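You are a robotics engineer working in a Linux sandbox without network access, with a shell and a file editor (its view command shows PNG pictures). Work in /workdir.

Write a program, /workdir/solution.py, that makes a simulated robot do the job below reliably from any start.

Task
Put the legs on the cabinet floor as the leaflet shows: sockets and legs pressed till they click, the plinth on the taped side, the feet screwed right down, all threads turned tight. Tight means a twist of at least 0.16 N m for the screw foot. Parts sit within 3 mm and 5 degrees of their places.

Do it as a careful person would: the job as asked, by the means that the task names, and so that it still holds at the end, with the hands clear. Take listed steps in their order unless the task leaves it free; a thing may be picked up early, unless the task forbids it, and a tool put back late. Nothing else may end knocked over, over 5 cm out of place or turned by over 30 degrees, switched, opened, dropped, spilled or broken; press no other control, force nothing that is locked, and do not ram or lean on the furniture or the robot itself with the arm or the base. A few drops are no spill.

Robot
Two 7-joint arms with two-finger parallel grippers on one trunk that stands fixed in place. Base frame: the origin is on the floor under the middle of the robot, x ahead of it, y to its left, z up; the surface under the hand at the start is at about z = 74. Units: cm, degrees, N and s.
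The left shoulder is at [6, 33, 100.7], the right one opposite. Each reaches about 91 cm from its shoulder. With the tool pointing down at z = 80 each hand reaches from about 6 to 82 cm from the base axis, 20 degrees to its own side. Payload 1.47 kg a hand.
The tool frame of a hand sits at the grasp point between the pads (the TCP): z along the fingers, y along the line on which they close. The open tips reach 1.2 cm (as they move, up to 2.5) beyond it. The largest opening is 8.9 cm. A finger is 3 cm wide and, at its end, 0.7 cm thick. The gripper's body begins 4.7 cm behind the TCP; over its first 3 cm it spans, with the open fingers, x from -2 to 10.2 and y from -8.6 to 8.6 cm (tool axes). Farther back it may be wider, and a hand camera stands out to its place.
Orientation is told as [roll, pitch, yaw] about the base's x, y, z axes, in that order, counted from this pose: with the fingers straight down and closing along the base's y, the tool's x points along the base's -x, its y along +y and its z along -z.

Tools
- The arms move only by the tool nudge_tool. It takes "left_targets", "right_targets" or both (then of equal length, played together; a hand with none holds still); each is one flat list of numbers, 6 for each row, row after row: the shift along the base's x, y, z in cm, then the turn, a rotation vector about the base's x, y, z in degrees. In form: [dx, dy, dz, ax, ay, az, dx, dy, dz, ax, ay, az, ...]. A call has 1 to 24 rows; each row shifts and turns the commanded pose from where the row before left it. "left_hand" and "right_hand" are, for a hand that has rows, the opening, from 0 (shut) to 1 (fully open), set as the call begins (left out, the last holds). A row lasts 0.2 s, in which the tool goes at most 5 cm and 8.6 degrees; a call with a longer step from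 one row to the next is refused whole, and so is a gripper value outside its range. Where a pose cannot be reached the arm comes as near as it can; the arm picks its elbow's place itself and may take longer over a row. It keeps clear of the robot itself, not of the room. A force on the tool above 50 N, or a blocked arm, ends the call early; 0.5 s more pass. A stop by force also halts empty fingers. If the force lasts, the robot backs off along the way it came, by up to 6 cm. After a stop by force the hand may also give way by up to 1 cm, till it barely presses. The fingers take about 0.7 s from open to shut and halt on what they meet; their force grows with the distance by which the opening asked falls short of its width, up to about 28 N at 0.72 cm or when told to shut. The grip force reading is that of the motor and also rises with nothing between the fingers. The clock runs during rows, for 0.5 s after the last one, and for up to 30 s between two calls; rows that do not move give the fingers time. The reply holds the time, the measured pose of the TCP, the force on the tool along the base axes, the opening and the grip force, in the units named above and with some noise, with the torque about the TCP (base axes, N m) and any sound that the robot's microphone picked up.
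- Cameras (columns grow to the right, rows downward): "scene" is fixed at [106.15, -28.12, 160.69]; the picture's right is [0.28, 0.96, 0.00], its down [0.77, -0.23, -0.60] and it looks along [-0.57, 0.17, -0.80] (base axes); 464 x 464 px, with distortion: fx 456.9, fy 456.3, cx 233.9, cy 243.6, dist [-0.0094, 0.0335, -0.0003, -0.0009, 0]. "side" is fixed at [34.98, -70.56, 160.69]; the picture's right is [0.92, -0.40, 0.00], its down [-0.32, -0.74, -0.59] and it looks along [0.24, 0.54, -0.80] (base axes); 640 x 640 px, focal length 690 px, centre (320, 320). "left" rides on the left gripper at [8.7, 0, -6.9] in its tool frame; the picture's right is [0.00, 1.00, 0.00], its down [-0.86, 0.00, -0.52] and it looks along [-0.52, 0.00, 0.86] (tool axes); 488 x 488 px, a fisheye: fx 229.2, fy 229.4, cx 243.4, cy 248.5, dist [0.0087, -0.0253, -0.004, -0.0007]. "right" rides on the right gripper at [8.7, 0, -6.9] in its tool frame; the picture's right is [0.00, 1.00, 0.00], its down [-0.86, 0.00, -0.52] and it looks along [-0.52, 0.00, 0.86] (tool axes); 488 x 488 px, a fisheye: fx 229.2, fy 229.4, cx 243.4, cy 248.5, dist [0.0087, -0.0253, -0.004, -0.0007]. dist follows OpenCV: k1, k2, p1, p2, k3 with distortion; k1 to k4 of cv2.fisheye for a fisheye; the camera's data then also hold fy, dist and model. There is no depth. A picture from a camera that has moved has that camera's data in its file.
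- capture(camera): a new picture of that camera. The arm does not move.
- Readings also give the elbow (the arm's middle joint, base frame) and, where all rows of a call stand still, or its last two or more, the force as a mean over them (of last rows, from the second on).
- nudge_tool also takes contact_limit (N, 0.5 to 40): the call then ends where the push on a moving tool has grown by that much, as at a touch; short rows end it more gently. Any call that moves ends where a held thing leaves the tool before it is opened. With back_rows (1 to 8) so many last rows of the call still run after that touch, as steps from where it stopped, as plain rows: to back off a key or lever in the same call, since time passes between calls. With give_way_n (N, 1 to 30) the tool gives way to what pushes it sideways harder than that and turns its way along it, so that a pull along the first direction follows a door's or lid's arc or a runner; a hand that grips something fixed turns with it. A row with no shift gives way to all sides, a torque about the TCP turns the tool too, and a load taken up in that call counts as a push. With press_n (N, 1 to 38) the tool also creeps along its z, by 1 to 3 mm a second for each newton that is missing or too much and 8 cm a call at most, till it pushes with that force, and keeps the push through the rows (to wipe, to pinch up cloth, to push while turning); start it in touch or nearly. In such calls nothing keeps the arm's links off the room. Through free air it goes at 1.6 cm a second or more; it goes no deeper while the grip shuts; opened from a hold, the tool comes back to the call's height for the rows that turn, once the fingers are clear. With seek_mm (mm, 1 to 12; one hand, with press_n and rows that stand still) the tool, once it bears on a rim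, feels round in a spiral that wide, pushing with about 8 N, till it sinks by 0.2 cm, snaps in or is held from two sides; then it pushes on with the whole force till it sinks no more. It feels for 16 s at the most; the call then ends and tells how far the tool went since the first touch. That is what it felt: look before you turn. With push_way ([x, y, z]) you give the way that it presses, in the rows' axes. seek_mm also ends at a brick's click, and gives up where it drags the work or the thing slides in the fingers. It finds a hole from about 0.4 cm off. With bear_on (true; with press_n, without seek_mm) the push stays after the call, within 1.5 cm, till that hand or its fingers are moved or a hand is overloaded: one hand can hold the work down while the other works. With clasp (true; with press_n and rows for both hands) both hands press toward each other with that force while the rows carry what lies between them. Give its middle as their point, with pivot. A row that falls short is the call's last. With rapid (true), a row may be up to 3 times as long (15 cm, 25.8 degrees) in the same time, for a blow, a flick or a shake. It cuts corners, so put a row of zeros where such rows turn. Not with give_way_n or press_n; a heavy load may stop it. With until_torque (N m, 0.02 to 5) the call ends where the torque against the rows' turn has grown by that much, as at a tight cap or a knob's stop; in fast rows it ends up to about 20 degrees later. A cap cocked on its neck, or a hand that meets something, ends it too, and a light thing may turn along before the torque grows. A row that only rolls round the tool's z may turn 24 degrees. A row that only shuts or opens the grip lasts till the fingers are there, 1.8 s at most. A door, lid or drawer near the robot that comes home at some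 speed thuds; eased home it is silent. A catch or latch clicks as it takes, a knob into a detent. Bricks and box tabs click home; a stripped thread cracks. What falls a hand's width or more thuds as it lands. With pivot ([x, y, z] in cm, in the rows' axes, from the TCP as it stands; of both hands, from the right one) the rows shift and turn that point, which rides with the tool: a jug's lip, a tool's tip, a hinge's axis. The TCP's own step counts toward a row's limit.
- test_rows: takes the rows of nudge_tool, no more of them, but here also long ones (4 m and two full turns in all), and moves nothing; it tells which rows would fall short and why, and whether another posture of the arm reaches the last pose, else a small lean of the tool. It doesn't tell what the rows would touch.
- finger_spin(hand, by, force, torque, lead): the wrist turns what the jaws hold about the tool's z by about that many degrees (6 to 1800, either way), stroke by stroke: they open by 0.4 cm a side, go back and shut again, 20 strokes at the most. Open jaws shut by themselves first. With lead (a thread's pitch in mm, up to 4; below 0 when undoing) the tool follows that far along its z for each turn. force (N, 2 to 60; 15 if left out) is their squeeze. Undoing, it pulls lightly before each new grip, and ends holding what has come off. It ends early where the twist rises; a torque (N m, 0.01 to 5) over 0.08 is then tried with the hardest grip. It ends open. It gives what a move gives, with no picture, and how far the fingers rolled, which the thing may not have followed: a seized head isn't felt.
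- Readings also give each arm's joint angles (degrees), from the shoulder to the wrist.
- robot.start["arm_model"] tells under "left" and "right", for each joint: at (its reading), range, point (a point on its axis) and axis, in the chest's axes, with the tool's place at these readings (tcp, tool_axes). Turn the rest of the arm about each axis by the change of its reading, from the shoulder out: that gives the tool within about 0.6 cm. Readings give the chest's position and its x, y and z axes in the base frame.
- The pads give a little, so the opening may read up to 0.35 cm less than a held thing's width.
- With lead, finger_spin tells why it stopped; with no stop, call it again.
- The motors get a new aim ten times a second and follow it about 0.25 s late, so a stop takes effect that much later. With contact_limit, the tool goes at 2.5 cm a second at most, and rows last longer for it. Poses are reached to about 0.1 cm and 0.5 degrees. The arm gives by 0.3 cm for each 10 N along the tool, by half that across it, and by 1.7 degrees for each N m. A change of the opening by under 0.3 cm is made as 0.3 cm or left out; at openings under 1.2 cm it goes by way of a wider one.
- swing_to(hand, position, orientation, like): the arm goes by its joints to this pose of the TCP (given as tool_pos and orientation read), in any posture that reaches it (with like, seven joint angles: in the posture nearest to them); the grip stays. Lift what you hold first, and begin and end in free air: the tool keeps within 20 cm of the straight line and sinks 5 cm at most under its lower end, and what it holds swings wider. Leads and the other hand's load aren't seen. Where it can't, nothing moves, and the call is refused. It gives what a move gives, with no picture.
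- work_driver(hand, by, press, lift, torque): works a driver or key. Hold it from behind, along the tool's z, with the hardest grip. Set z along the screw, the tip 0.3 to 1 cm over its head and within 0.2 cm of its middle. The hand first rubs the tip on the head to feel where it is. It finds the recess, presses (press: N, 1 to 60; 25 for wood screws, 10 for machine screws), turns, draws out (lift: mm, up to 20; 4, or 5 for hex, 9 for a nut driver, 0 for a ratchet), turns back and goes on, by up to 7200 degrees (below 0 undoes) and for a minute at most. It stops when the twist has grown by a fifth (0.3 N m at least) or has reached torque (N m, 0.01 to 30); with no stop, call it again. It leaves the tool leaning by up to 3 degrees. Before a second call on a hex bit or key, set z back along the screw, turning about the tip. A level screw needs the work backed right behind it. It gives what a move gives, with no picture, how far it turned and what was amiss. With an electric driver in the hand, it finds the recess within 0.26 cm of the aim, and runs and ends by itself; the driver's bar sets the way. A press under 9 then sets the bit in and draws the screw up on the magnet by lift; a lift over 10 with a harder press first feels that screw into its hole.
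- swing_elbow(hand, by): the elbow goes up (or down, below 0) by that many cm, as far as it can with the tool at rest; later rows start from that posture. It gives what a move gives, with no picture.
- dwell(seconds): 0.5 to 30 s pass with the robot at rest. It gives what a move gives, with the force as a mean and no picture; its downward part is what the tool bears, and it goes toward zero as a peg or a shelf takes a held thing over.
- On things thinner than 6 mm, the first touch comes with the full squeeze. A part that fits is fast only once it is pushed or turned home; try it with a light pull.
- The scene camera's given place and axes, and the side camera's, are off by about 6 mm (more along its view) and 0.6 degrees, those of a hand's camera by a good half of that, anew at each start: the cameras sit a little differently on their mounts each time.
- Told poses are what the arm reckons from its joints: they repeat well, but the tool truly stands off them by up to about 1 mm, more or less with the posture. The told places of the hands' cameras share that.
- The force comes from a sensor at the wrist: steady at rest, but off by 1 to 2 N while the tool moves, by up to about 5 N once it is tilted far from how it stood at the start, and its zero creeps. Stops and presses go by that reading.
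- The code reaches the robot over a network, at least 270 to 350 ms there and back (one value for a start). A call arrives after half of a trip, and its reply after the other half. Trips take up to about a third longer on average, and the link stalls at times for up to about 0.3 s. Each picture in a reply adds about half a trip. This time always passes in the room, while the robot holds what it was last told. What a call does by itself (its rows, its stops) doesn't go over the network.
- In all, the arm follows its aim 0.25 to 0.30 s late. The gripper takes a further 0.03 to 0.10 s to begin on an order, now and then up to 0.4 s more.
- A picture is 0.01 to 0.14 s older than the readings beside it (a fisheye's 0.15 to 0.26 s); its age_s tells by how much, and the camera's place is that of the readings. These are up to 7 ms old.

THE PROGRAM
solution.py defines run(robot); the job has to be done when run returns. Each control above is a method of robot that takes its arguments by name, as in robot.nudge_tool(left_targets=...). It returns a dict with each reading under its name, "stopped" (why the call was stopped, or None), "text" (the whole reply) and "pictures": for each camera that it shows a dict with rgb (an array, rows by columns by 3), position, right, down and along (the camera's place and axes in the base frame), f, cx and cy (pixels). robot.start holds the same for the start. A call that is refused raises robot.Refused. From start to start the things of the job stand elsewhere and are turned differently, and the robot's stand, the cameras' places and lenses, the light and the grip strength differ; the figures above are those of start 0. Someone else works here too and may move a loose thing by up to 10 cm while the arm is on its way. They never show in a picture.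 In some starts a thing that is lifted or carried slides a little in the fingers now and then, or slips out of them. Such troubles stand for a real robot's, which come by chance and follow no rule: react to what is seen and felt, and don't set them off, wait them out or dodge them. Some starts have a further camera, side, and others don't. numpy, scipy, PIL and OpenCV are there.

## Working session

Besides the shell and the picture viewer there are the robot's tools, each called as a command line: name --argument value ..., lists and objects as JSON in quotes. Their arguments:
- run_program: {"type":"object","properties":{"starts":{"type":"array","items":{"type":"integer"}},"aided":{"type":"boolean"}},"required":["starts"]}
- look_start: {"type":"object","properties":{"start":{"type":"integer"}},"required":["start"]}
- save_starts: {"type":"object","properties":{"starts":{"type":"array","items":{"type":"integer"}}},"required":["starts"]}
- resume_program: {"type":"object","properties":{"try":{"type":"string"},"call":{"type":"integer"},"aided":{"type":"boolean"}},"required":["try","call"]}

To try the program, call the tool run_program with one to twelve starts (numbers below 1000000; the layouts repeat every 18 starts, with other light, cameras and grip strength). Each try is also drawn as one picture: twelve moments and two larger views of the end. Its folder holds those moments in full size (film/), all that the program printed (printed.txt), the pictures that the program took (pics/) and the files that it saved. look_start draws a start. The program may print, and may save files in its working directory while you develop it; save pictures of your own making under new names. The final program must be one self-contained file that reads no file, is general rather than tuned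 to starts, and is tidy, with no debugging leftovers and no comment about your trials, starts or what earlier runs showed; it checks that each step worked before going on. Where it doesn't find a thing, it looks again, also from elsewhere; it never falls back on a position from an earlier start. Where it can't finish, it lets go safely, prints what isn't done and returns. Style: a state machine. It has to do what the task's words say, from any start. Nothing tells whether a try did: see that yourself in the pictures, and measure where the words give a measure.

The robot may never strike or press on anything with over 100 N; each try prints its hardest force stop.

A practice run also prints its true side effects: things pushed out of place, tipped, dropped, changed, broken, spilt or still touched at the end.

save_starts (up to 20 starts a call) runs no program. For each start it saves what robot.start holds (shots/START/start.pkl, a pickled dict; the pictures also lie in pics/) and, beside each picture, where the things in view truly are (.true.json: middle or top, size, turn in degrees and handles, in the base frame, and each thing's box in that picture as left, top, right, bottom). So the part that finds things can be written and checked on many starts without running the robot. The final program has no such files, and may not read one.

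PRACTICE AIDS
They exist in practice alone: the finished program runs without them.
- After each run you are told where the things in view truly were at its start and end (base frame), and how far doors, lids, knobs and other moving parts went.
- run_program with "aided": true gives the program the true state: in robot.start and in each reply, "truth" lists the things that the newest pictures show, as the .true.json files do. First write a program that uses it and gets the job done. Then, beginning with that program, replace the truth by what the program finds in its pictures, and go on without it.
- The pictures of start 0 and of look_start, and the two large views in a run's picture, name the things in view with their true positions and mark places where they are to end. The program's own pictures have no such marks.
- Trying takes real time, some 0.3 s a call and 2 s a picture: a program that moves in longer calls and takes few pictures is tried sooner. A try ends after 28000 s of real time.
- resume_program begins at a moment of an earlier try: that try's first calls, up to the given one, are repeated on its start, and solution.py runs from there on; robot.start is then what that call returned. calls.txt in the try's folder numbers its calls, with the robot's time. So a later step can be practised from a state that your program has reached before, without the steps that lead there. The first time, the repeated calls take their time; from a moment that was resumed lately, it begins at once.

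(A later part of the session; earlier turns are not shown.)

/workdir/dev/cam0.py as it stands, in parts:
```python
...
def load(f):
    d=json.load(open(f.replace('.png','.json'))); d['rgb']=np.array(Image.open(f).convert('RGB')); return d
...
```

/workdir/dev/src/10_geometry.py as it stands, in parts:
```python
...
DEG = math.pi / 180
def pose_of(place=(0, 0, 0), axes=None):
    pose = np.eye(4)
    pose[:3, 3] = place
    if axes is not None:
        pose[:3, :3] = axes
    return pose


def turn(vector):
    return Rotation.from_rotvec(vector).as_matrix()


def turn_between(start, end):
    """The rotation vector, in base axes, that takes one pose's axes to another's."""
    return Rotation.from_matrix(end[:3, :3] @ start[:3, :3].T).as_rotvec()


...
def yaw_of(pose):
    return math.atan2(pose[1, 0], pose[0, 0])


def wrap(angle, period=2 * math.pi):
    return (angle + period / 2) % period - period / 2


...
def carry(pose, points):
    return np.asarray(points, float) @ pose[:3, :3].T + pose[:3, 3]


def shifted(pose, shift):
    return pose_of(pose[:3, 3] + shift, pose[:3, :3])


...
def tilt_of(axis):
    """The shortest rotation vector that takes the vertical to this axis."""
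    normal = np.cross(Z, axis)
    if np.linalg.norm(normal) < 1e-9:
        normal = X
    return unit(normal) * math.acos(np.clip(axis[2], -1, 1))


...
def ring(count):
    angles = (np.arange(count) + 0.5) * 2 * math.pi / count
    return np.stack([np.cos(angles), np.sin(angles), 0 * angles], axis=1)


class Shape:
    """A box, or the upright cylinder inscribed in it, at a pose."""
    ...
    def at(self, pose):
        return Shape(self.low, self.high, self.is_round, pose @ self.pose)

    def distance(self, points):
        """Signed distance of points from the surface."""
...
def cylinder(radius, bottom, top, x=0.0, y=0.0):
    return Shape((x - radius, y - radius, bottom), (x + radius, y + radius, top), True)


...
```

View /workdir/dev/v/a.png

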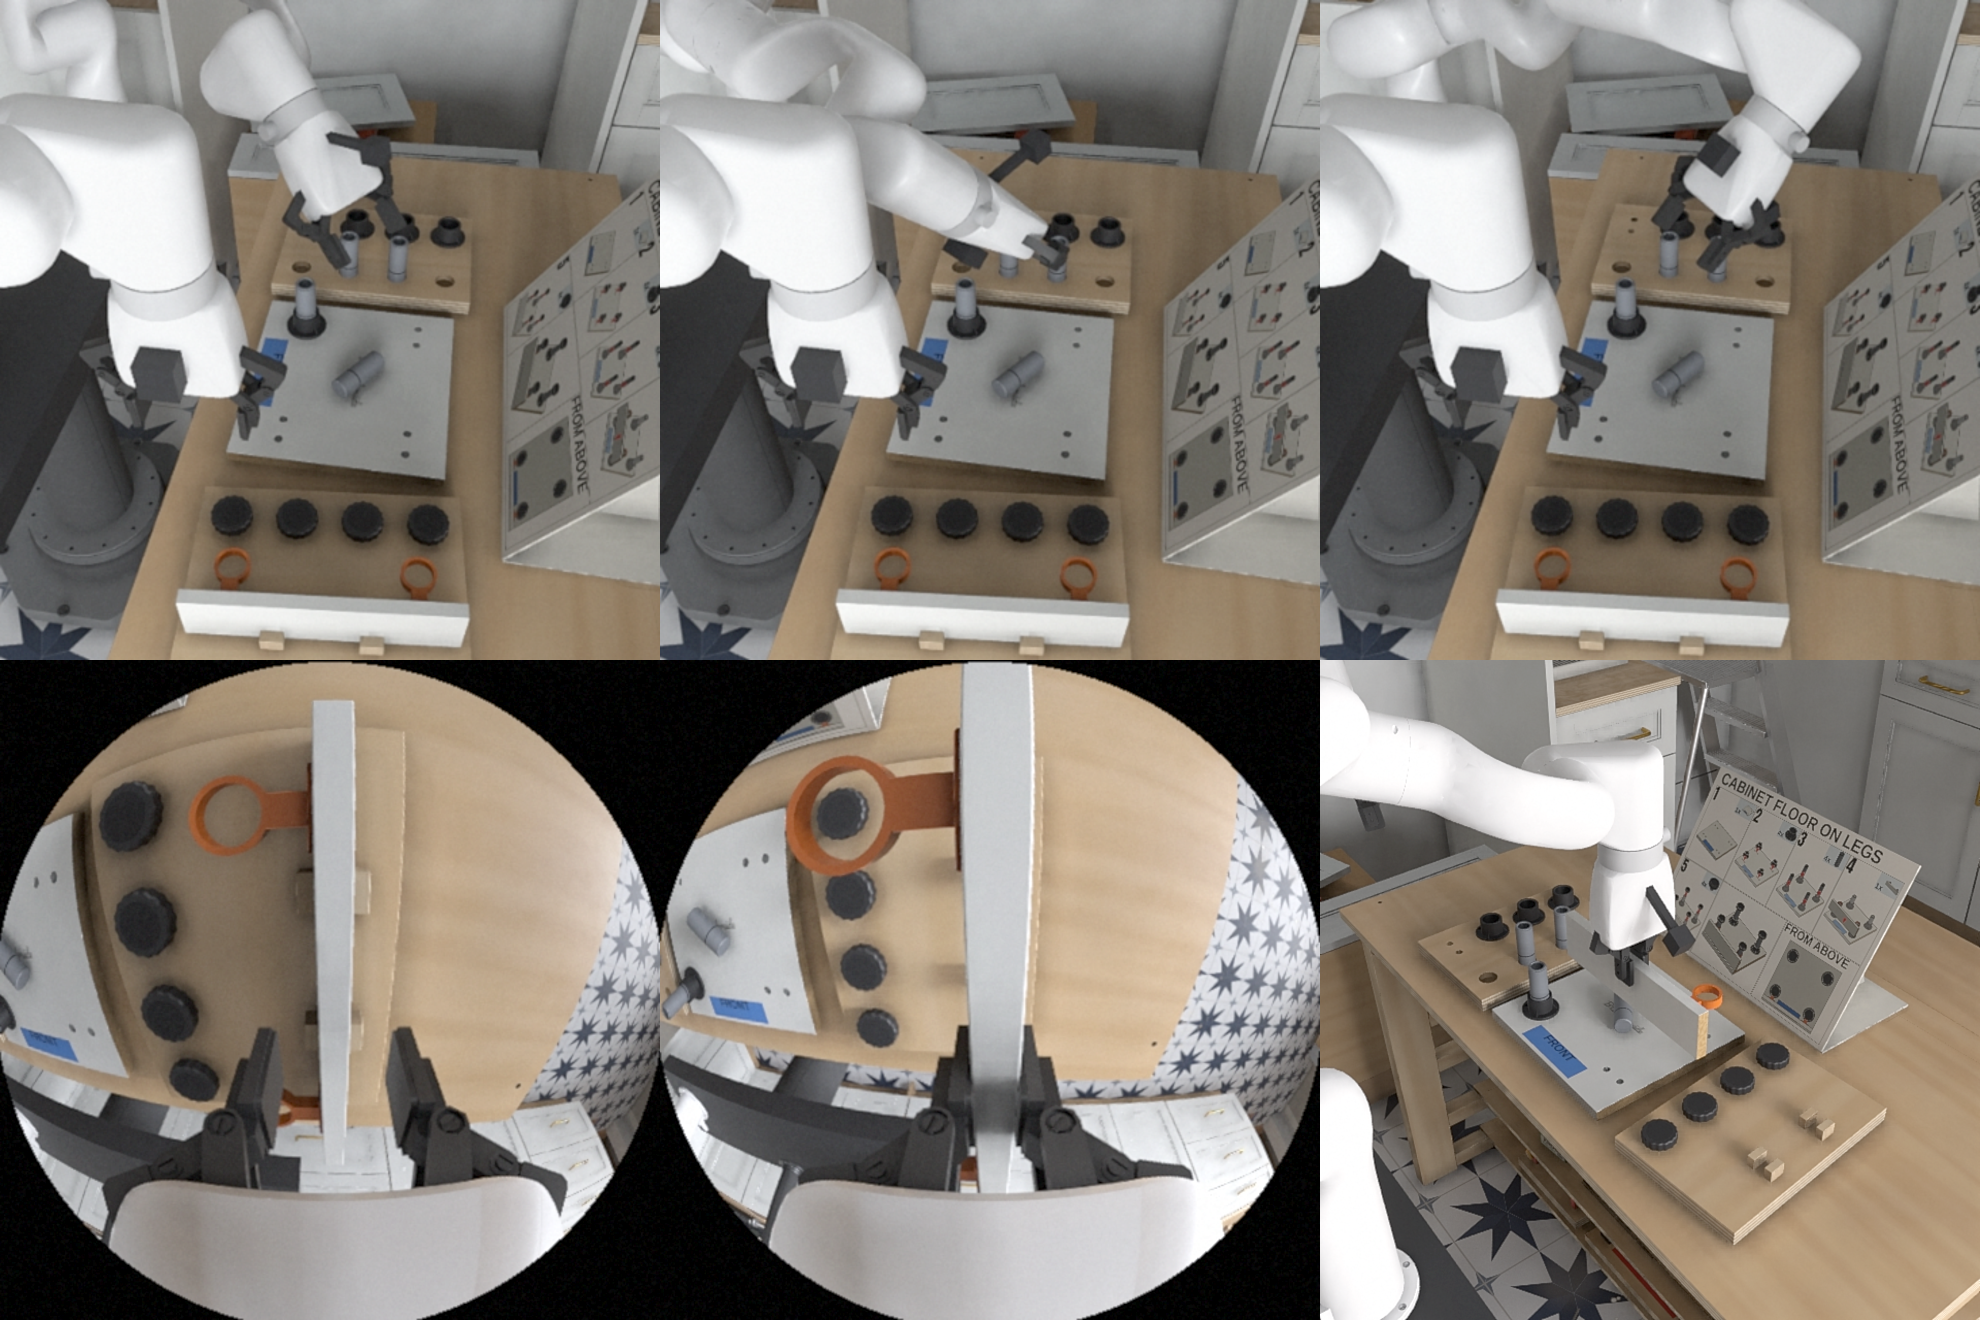

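```bash
cd /workdir && cat > dev/build.sh <<'E'
#!/bin/bash
# usage: dev/build.sh [extra files appended]
cd /workdir
python - "$@" <<'P'
import sys,glob
fs=sorted(glob.glob('dev/src/*.py'))
open('dev/sol.py','w').write('\n\n\n'.join(open(f).read().strip('\n') for f in fs)+'\n')
if sys.argv[1:]!=['-n']:
    open('solution.py','w').write('\n\n\n'.join(open(f).read().strip('\n') for f in fs+sys.argv[1:])+'\n')
P
E
chmod +x dev/build.sh
cat >> dev/src/10_geometry.py <<'E'

def skin(shapes, step):
    """Points on the surfaces of the shapes, about a step apart."""
    found = []
    for shape in shapes:
        lines = [np.linspace(-half, half, max(2, math.ceil(2 * half / step) + 1)) for half in shape.half]
        grid = np.stack(np.meshgrid(*lines, indexing="ij"), axis=-1).reshape(-1, 3)
        grid = grid[(np.abs(grid) > shape.half - 1e-6).any(axis=1)]
        if shape.is_round:
            squeeze = np.abs(grid[:, :2]).max(axis=1) / (np.hypot(grid[:, 0], grid[:, 1]) + 1e-9)
            grid[:, :2] *= squeeze[:, None]
        found.append(carry(shape.pose, grid + shape.middle))
    return np.concatenate(found)


def clearance(shapes, points, enough=3.0):
    """The least distance to the shapes, up to enough, over the last axis of points."""
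    listed = points.reshape(-1, 3)
    least = np.full(len(listed), enough)
    for shape in shapes:
        spread = np.abs(shape.pose[:3, :3]) @ shape.half + enough
        middle = carry(shape.pose, shape.middle)
        near = np.flatnonzero(listed[:, 2] < middle[2] + spread[2])
        near = near[(np.abs(listed[near] - middle) < spread).all(axis=1)]
        least[near] = np.minimum(least[near], shape.distance(listed[near]))
    return least.reshape(points.shape[:-1]).min(axis=-1)


def carry_all(poses, points):
    return np.einsum("nij,kj->nki", poses[:, :3, :3], points) + poses[:, None, :3, 3]
E
cat > dev/src/20_models.py <<'E'
# --------------------------------------------------------------------------
# What the things and the gripper look like
# --------------------------------------------------------------------------

TABLE_TOP = 74.0
PANEL_TOP = TABLE_TOP + 1.8
BOARD_TOP = TABLE_TOP + 2.4


@dataclass(eq=False)
class Edge:
    """A drawn border; the channel is higher outside of it if sign is 1, lower if -1."""
    points: np.ndarray
    outward: np.ndarray
    channel: str
    sign: int
    weight: float = 1.0


def circle_edge(x, y, z, radius, channel, sign, count=16, weight=1.0):
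    return Edge(ring(count) * radius + (x, y, z), ring(count), channel, sign, weight)


def rectangle_edge(x, y, z, length, width, channel, sign, step=1.5, weight=1.0):
    points, outward = [], []
    for out, along, half, span in ((X, Y, length / 2, width), (Y, X, width / 2, length)):
        count = max(2, round(span / step))
        for offset in ((np.arange(count) + 0.5) / count - 0.5) * span:
            for side in (1, -1):
                points.append(np.array((x, y, z)) + out * side * half + along * offset)
                outward.append(out * side)
    return Edge(np.array(points), np.array(outward), channel, sign, weight)


@dataclass(eq=False)
class Kind:
    """A sort of thing: its solids, the edges on its upper faces and how its outline shows."""
    name: str
    shapes: list
    edges: list
    outline: tuple = None


@dataclass(eq=False)
class Thing:
    kind: Kind
    pose: np.ndarray

    @property
    def shapes(self):
        return [shape.at(self.pose) for shape in self.kind.shapes]

    @property
    def middle(self):
        return carry(self.pose, self.kind.shapes[0].middle)


def shapes_of(things):
    return [shape for thing in things for shape in thing.shapes]


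# The panel's frame lies on its top, with the tape toward -y.  The first two sites are the taped ones.
SITES = [(-9.5, -7.5), (9.5, -7.5), (-9.5, 8.5), (9.5, 8.5)]
PEG_SPACING = 1.6
TAPE_MIDDLE, TAPE_SIZE = (0.0, -11.2), (12.3, 3.3)
HOLES = [(x + side * PEG_SPACING, y) for x, y in SITES for side in (1, -1)]
PANEL = Kind(
    "panel", [Shape((-14, -13.5, -1.8), (14, 13.5, 0))],
    [rectangle_edge(0, 0, 0, 28, 27, "pale", -1, weight=0.5)]
    + [circle_edge(x, y, 0, 0.52, "pale", 1, count=8) for x, y in HOLES])

# The round parts stand on their origin, with z up as they are fitted.
SOCKET_HEIGHT, LEG_HEIGHT, FOOT_HEIGHT = 2.8, 7.8, 3.2
LEG_RADIUS, GROOVE_HEIGHT = 1.45, 2.5
SOCKET = Kind(
    "socket",
    [cylinder(1.98, 0, SOCKET_HEIGHT), cylinder(2.9, 0, 0.35),
     cylinder(0.48, -1.1, 0, PEG_SPACING), cylinder(0.48, -1.1, 0, -PEG_SPACING)],
    [circle_edge(0, 0, SOCKET_HEIGHT, 1.55, "light", 1, weight=0.5)], ("glow", 1))
LEG = Kind(
    "leg", [cylinder(LEG_RADIUS, 0, LEG_HEIGHT)],
    [circle_edge(0, 0, LEG_HEIGHT, 0.9, "light", 1)], ("glow", 1))
FOOT = Kind("foot", [cylinder(2.38, 2.0, FOOT_HEIGHT), cylinder(0.8, 0, 2.0)], [], ("glow", 1))

# The plinth stands on its origin, with x along it and the rings toward +y.
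PLINTH_HEIGHT, RING_OFFSET, RING_BOTTOM, RING_TOP = 6.8, 4.45, 4.0, 5.0
PLINTH = Kind(
    "plinth",
    [Shape((-14, -0.8, 0), (14, 0.8, PLINTH_HEIGHT))]
    + [cylinder(1.95, RING_BOTTOM, RING_TOP, x, RING_OFFSET) for x, _ in SITES[:2]],
    [rectangle_edge(0, 0, PLINTH_HEIGHT, 28, 1.6, "pale", -1)]
    + [circle_edge(x, RING_OFFSET, RING_TOP, 1.95, "orange", -1, count=24) for x, _ in SITES[:2]])

# A board's frame lies on its top, with x along the rows of parts.
BOARD = Kind("board", [Shape((-15, -10.5, -2.4), (15, 10.5, 0))], [])

# The leaflet's frame lies at the middle of its lower edge, with x pointing behind it.
LEAFLET_WIDTH, LEAFLET_LENGTH, LEAFLET_SLOPE = 42.0, 29.7, 63 * DEG
LEAFLET = Kind(
    "leaflet",
    [Shape((0, -21, -0.4), (LEAFLET_LENGTH, 21, 0), pose=pose_of(axes=turn(-Y * LEAFLET_SLOPE))),
     Shape((0, -21, 0), (19.3, 21, 0.4))], [])

TABLE = Shape((0, -200, 0), (200, 200, TABLE_TOP))

DOWNWARD = np.diag([-1.0, 1.0, -1.0])
WIDEST = 8.88
CAMERA = pose_of((8.7, 0, -6.9), np.array([[0, 1, 0], [-0.856, 0, -0.517], [-0.517, 0, 0.856]]).T)


def tip_length(width):
    """How far the fingertips reach beyond the TCP."""
    return float(np.interp(width, (0, 1.5, 3.0, 4.0, 5.3, 7.1, 8.9), (2.42, 2.48, 2.48, 2.4, 2.2, 1.83, 1.22)))


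def finger_shapes(width):
    tip, inner = tip_length(width), width / 2
    bands = ((inner, inner + 0.75, tip - 1.6, tip), (inner, inner + 1.3, tip - 4.0, tip - 1.6),
             (inner * 0.6, inner + 2.6, tip - 5.4, tip - 3.4), (0, inner + 4.2, -7.7, tip - 5.4))
    return [Shape((-1.5, min(side * near, side * far), back), (1.5, max(side * near, side * far), front))
            for near, far, back, front in bands for side in (1, -1)]


PALM = [Shape((-2.0, -5.6, -7.7), (2.0, 5.6, -4.7)), Shape((-3.0, -6.4, -11), (3.0, 6.4, -7.7))]
WRIST = [Shape((-3.9, -6.4, -15), (3.9, 6.4, -11)), cylinder(5.2, -30, -15),
         Shape((-8.5, -2.5, -19), (-3.5, 2.5, -12)), Shape((3.9, -1, -15), (9, 1, -10)),
         Shape((-1.9, -1.9, -3.6), (1.9, 1.9, 0), pose=CAMERA)]


@lru_cache(maxsize=None)
def finger_points(width):
    return skin(finger_shapes(width)[:4], 0.8)


@lru_cache(maxsize=None)
def body_points(width):
    return np.concatenate([skin(finger_shapes(width)[4:] + PALM, 1.9), skin(WRIST, 2.8)])
E
cat > dev/src/50_arms.py <<'E'
# --------------------------------------------------------------------------
# The arms
# --------------------------------------------------------------------------

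WRIST_BACK, WRIST_SIDE, FULL_STRETCH = 24.7, 7.6, 64.9
MOST_ROWS = 24


class Trouble(Exception):
    """A step did not go as planned."""


def tool_pose(place, yaw, tilt=(0, 0, 0)):
    """The tool turned from straight down, first about the vertical and then by the tilt."""
    return pose_of(place, turn(np.asarray(tilt, float)) @ turn(Z * yaw) @ DOWNWARD)


def yaw_and_tilt(tool):
    tilt = tilt_of(-tool[:3, 2])
    return yaw_of(turn(-tilt) @ tool[:3, :3] @ DOWNWARD), tilt


class Arm:
    """One arm.  It keeps the commanded pose, from which the robot counts its rows."""

    def __init__(self, link, side):
        self.link, self.side = link, side
        self.outward = 1 if side == "left" else -1
        chest = pose_of(link.reply["chest position"], np.array(link.reply["chest axes"]).T)
        self.shoulder = carry(chest, link.robot.start["arm_model"][side]["point"][0])
        self.aim = self.pose
        self.mount = np.eye(4)

    def reading(self, name):
        return np.array(self.link.reply[f"{self.side}_{name}"], float)

    @property
    def pose(self):
        axes = Rotation.from_euler("xyz", self.reading("orientation"), degrees=True).as_matrix()
        return pose_of(self.reading("tool_pos"), axes @ DOWNWARD)

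    @property
    def width(self):
        return float(self.reading("width"))

    def stretch(self, tools):
        """The distance from the shoulder to the wrist for these tool poses."""
        way = tools[..., :3, 3] - WRIST_BACK * tools[..., :3, 2] - self.shoulder
        along = (way * tools[..., :3, 2]).sum(axis=-1)
        across = np.sqrt(np.maximum((way ** 2).sum(axis=-1) - along ** 2, 0))
        return np.hypot(along, across - WRIST_SIDE)

    def bearing(self, tool):
        way = tool[:3, 3] - WRIST_BACK * tool[:3, 2] - self.shoulder
        return math.atan2(way[1], way[0])

    def roll(self, tool):
        """About the last joint's angle: zero with the camera on the side away from the shoulder."""
        return wrap(yaw_and_tilt(tool)[0] - self.bearing(tool) - math.pi)

    def rolled_pose(self, place, roll, lean=0.0):
        """The tool at a place with this roll, its body leaning toward the shoulder."""
        bearing = self.bearing(tool_pose(place, 0))
        return tool_pose(place, bearing + math.pi + roll, turn(Z * bearing) @ Y * -lean)

    def sweep(self, start, end, is_present=False):
        """Poses from start to end on a straight line, rolling the way that the wrist allows."""
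        (yaw, tilt), (end_yaw, end_tilt) = yaw_and_tilt(start), yaw_and_tilt(end)
        roll = self.roll(start)
        if is_present:
            joint = self.outward * self.reading("joint angles")[6] * DEG
            roll = joint + wrap(roll - joint) if abs(roll) > 2 else roll
        spin = self.bearing(end) + self.roll(end) - self.bearing(start) - roll
        shift = end[:3, 3] - start[:3, 3]
        angle = abs(spin) + np.linalg.norm(end_tilt - tilt)
        count = max(1, math.ceil(max(np.linalg.norm(shift) / 3.5, angle / (8 * DEG))))
        return [tool_pose(start[:3, 3] + shift * part, yaw + spin * part, tilt + (end_tilt - tilt) * part)
                for part in np.arange(1, count + 1) / count]

    def rows(self, poses):
        steps = zip([self.aim] + list(poses), poses)
        return [float(value) for start, end in steps
                for value in np.r_[end[:3, 3] - start[:3, 3], turn_between(start, end) / DEG]]

    def can_follow(self, poses):
        picks = np.unique(np.linspace(0, len(poses) - 1, MOST_ROWS).round().astype(int))
        try:
            reply = self.link.call("test_rows", **{self.side + "_targets": self.rows([poses[i] for i in picks])})
        except self.link.robot.Refused:
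            return False
        return "fall short" not in reply["text"]

    def nudge(self, poses, width=None, **options):
        """One call of rows.  Tells why it stopped, or None."""
        options[self.side + "_targets"] = self.rows(poses)
        if width is not None:
            options[self.side + "_hand"] = min(1.0, width / WIDEST)
        reply = self.link.call("nudge_tool", **options)
        stop = reply["stopped"] or ("out of reach" if "out of reach" in reply["text"] else None)
        self.aim = self.pose if stop else poses[-1]
        return stop

    def follow(self, poses, width=None):
        """Goes through the poses in free air."""
        for first in range(0, len(poses), MOST_ROWS):
            stop = self.nudge(poses[first:first + MOST_ROWS], width if first == 0 else None)
            if stop:
                raise Trouble(f"the {self.side} arm stopped: {stop}")

    def line(self, shift, step):
        count = max(1, math.ceil(np.linalg.norm(shift) / step))
        return [shifted(self.aim, shift * (row + 1) / count) for row in range(count)]

    def set_width(self, width):
        self.nudge([self.aim] * 3, width)

    def touch_down(self, depth, force, step=0.4):
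        """Lowers the tool by the depth at most.  Tells whether it touched something."""
        step = max(step, depth / MOST_ROWS + 1e-6)
        return self.nudge(self.line(-Z * depth, step), contact_limit=force) is not None


class Link:
    """The robot's controls, with its latest readings and the clicks that it has heard."""

    def __init__(self, robot):
        self.robot = robot
        self.reply = robot.start
        self.clicks = 0

    def call(self, control, **arguments):
        reply = getattr(self.robot, control)(**arguments)
        if "left_tool_pos" in reply:
            self.reply = reply
        self.clicks += "snap" in str(reply.get("heard"))
        return reply
E
cat > dev/x1.py <<'E'
import pickle
def run(robot):
    link = Link(robot)
    arms = [Arm(link, 'left'), Arm(link, 'right')]
    T = [t for t in robot.start['truth'] if 'panel' in t['name']][0]
    c = np.array(T['centre'])
    log = []
    def snap(arm, tag):
        link.call('dwell', seconds=0.5)
        r = link.call('capture', camera=arm.side)
        log.append(dict(tag=tag, side=arm.side, pic=r['pictures'][arm.side], tool=arm.pose, width=arm.width, truth=r.get('truth'), q=arm.reading('joint angles'), other=arms[arm.side=='left'].pose))
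    def go(arm, pose):
        try:
            arm.follow(arm.sweep(arm.aim, pose, True))
        except Trouble as e:
            print(e, arm.reading('joint angles'))
    def near(arm, p, z, lim=66):
        d = np.array(p[:2]) - arm.shoulder[:2]
        d *= min(1, lim / np.linalg.norm(d))
        return np.r_[arm.shoulder[:2] + d, z]
    for arm in arms:
        log.append(dict(tag='start', side=arm.side, pic=robot.start['pictures'][arm.side], tool=arm.pose, width=arm.width, truth=robot.start['truth'], other=arms[arm.side=='left'].pose))
    park = lambda arm: arm.rolled_pose((36, 46 * arm.outward, 100), -arm.outward * 120 * DEG)
    go(arms[1], park(arms[1]))
    for arm in arms:
        o = arm.outward
        go(arm, arm.rolled_pose(near(arm, c, 102), -o * 130 * DEG)); snap(arm, 'cal')
        go(arm, arm.rolled_pose(near(arm, c, 91), -o * 90 * DEG)); snap(arm, 'cal')
        go(arm, arm.rolled_pose(near(arm, c, 91), 0, 25 * DEG)); snap(arm, 'cal')
        go(arm, arm.rolled_pose(near(arm, c, 91), o * 120 * DEG)); snap(arm, 'cal')
        for dx, dy, roll in ((-8, 28, 120), (8, 30, 60), (8, 30, -60), (-8, 30, -120)):
            go(arm, arm.rolled_pose(near(arm, c + (dx, o * dy, 0), 97), o * roll * DEG)); snap(arm, 'zone')
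        go(arm, park(arm))
    pickle.dump(log, open('views.pkl', 'wb'))
    print('clock', link.reply['clock'])
E
dev/build.sh dev/x1.py && python -c "import solution"
```

```text
(no output)
```

run_program --starts '[4,10]' --aided true

```text
start 4: the program ran to its end; ended at 91 s after 51 calls; force stops 0; side effects: none; picture: runs/008_start4/film.png
truly, at the start (base frame, cm): cabinet floor panel middle [70.1, -13.0, 74.9], turned -88.0 degrees; plinth board middle [66.6, -45.0, 79.8], turned -3.0 degrees; leg socket middle [55.4, 19.3, 77.2], turned -90.0 degrees; cabinet leg middle [55.4, 8.5, 79.3], turned -90.0 degrees; screw foot middle [56.0, -34.8, 76.3], turned -93.0 degrees; leg socket middle [62.8, 19.3, 77.2], turned -90.0 degrees; cabinet leg middle [62.8, 8.5, 79.3], turned -90.0 degrees; screw foot middle [63.4, -35.1, 76.3], turned -93.0 degrees; leg socket middle [70.2, 19.3, 77.2], turned -90.0 degrees; cabinet leg middle [70.2, 8.5, 79.3], turned -90.0 degrees; screw foot middle [70.8, -35.5, 76.3], turned -93.0 degrees; leg socket middle [77.6, 19.3, 77.2], turned -90.0 degrees; cabinet leg middle [87.8, 9.4, 75.4], turned 63.0 degrees; screw foot middle [78.2, -35.8, 76.3], turned -93.0 degrees; foot board middle [66.8, -41.5, 76.1], turned -93.0 degrees; leg board middle [66.5, 14.5, 75.2], turned -90.0 degrees
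truly, at the end (base frame, cm): cabinet floor panel middle [70.1, -13.0, 74.9], turned -88.0 degrees; plinth board middle [66.6, -45.0, 79.8], turned -3.0 degrees; leg socket middle [55.4, 19.3, 77.2], turned -90.0 degrees; cabinet leg middle [55.4, 8.5, 79.3], turned -90.0 degrees; screw foot middle [56.0, -34.8, 76.3], turned -93.0 degrees; leg socket middle [62.8, 19.3, 77.2], turned -90.0 degrees; cabinet leg middle [62.8, 8.5, 79.3], turned -90.0 degrees; screw foot middle [63.4, -35.1, 76.3], turned -93.0 degrees; leg socket middle [70.2, 19.3, 77.2], turned -90.0 degrees; cabinet leg middle [70.2, 8.5, 79.3], turned -90.0 degrees; screw foot middle [70.8, -35.5, 76.3], turned -93.0 degrees; leg socket middle [77.6, 19.3, 77.2], turned -90.0 degrees; cabinet leg middle [87.8, 9.4, 75.4], turned 63.0 degrees; screw foot middle [78.2, -35.8, 76.3], turned -93.0 degrees; foot board middle [66.8, -41.5, 76.1], turned -93.0 degrees
clock 91.1

start 10: the program ran to its end; ended at 100 s after 52 calls; force stops 0; side effects: none; picture: runs/008_start10/film.png
truly, at the start (base frame, cm): cabinet floor panel middle [58.6, -18.2, 74.9], turned -96.0 degrees; plinth board middle [61.1, -50.3, 79.8], turned -1.0 degrees; leg socket middle [50.4, 14.3, 77.2], turned -90.0 degrees; cabinet leg middle [50.4, 3.5, 79.3], turned -90.0 degrees; screw foot middle [50.1, -40.4, 76.3], turned -91.0 degrees; leg socket middle [57.8, 14.3, 77.2], turned -90.0 degrees; cabinet leg middle [57.8, 3.5, 79.3], turned -90.0 degrees; screw foot middle [57.5, -40.5, 76.3], turned -91.0 degrees; leg socket middle [65.2, 14.3, 77.2], turned -90.0 degrees; cabinet leg middle [65.2, 3.5, 79.3], turned -90.0 degrees; screw foot middle [64.9, -40.6, 76.3], turned -91.0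 degrees; leg socket middle [72.6, 14.3, 77.2], turned -90.0 degrees; cabinet leg middle [79.3, 11.7, 75.4], turned -4.0 degrees; screw foot middle [72.3, -40.6, 76.3], turned -91.0 degrees
truly, at the end (base frame, cm): cabinet floor panel middle [58.6, -18.2, 74.9], turned -96.0 degrees; plinth board middle [61.1, -50.3, 79.8], turned -1.0 degrees; leg socket middle [50.4, 14.3, 77.2], turned -90.0 degrees; cabinet leg middle [50.4, 3.5, 79.3], turned -90.0 degrees; screw foot middle [50.1, -40.4, 76.3], turned -91.0 degrees; leg socket middle [57.8, 14.3, 77.2], turned -90.0 degrees; cabinet leg middle [57.8, 3.5, 79.3], turned -90.0 degrees; screw foot middle [57.5, -40.5, 76.3], turned -91.0 degrees; leg socket middle [65.2, 14.3, 77.2], turned -90.0 degrees; cabinet leg middle [65.2, 3.5, 79.3], turned -90.0 degrees; screw foot middle [64.9, -40.6, 76.3], turned -91.0 degrees; leg socket middle [72.6, 14.3, 77.2], turned -90.0 degrees; cabinet leg middle [79.3, 11.7, 75.4], turned -4.0 degrees; screw foot middle [72.3, -40.6, 76.3], turned -91.0 degrees; foot board middle [61.2, -46.7, 76.1], turned -91.0 degrees
clock 99.4
```

```bash
cd /workdir && python - <<'E'
import pickle,numpy as np,cv2
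L=pickle.load(open('runs/008_start4/views.pkl','rb'))
ims=[cv2.resize(v['pic']['rgb'],(400,400),interpolation=cv2.INTER_AREA) for v in L[2:]]
cv2.imwrite('dev/v/a.png',np.vstack([np.hstack(ims[i:i+4]) for i in range(0,16,4)])[...,::-1])
for v in L[2:]: print(v['side'],v['q'].round(0))
E
```

```text
left [  44.   46.  -21.   43.   15.   93. -136.]
left [  53.   45.  -30.   66.   21.   74. -100.]
left [ 76.  34. -47. 101.  42.  34. -27.]
left [ 67.  56. -60.  64.  47.  83. 100.]
left [ 66.  45. -73.  84.  43.  83.  95.]
left [ 38.  52. -56.  55.  41.  90.  44.]
left [ 32.  47. -39.  56.  27.  85. -72.]
left [  42.   25.  -33.   87.   14.   72. -129.]
right [-145.  -52.  131.   41.   37.   97. -142.]
right [-134.  -54.  126.   64.   41.   80. -109.]
right [-109.  -50.  110.   98.   66.   48.  -38.]
right [-128.  -65.  104.   62.   62.   90.   95.]
right [-132.  -56.   91.   88.   56.   90.   88.]
right [-158.  -59.  109.   54.   54.   94.   40.]
right [-162.  -53.  123.   54.   42.   90.  -77.]
right [-145.  -31.  122.   91.   27.   74. -137.]
```

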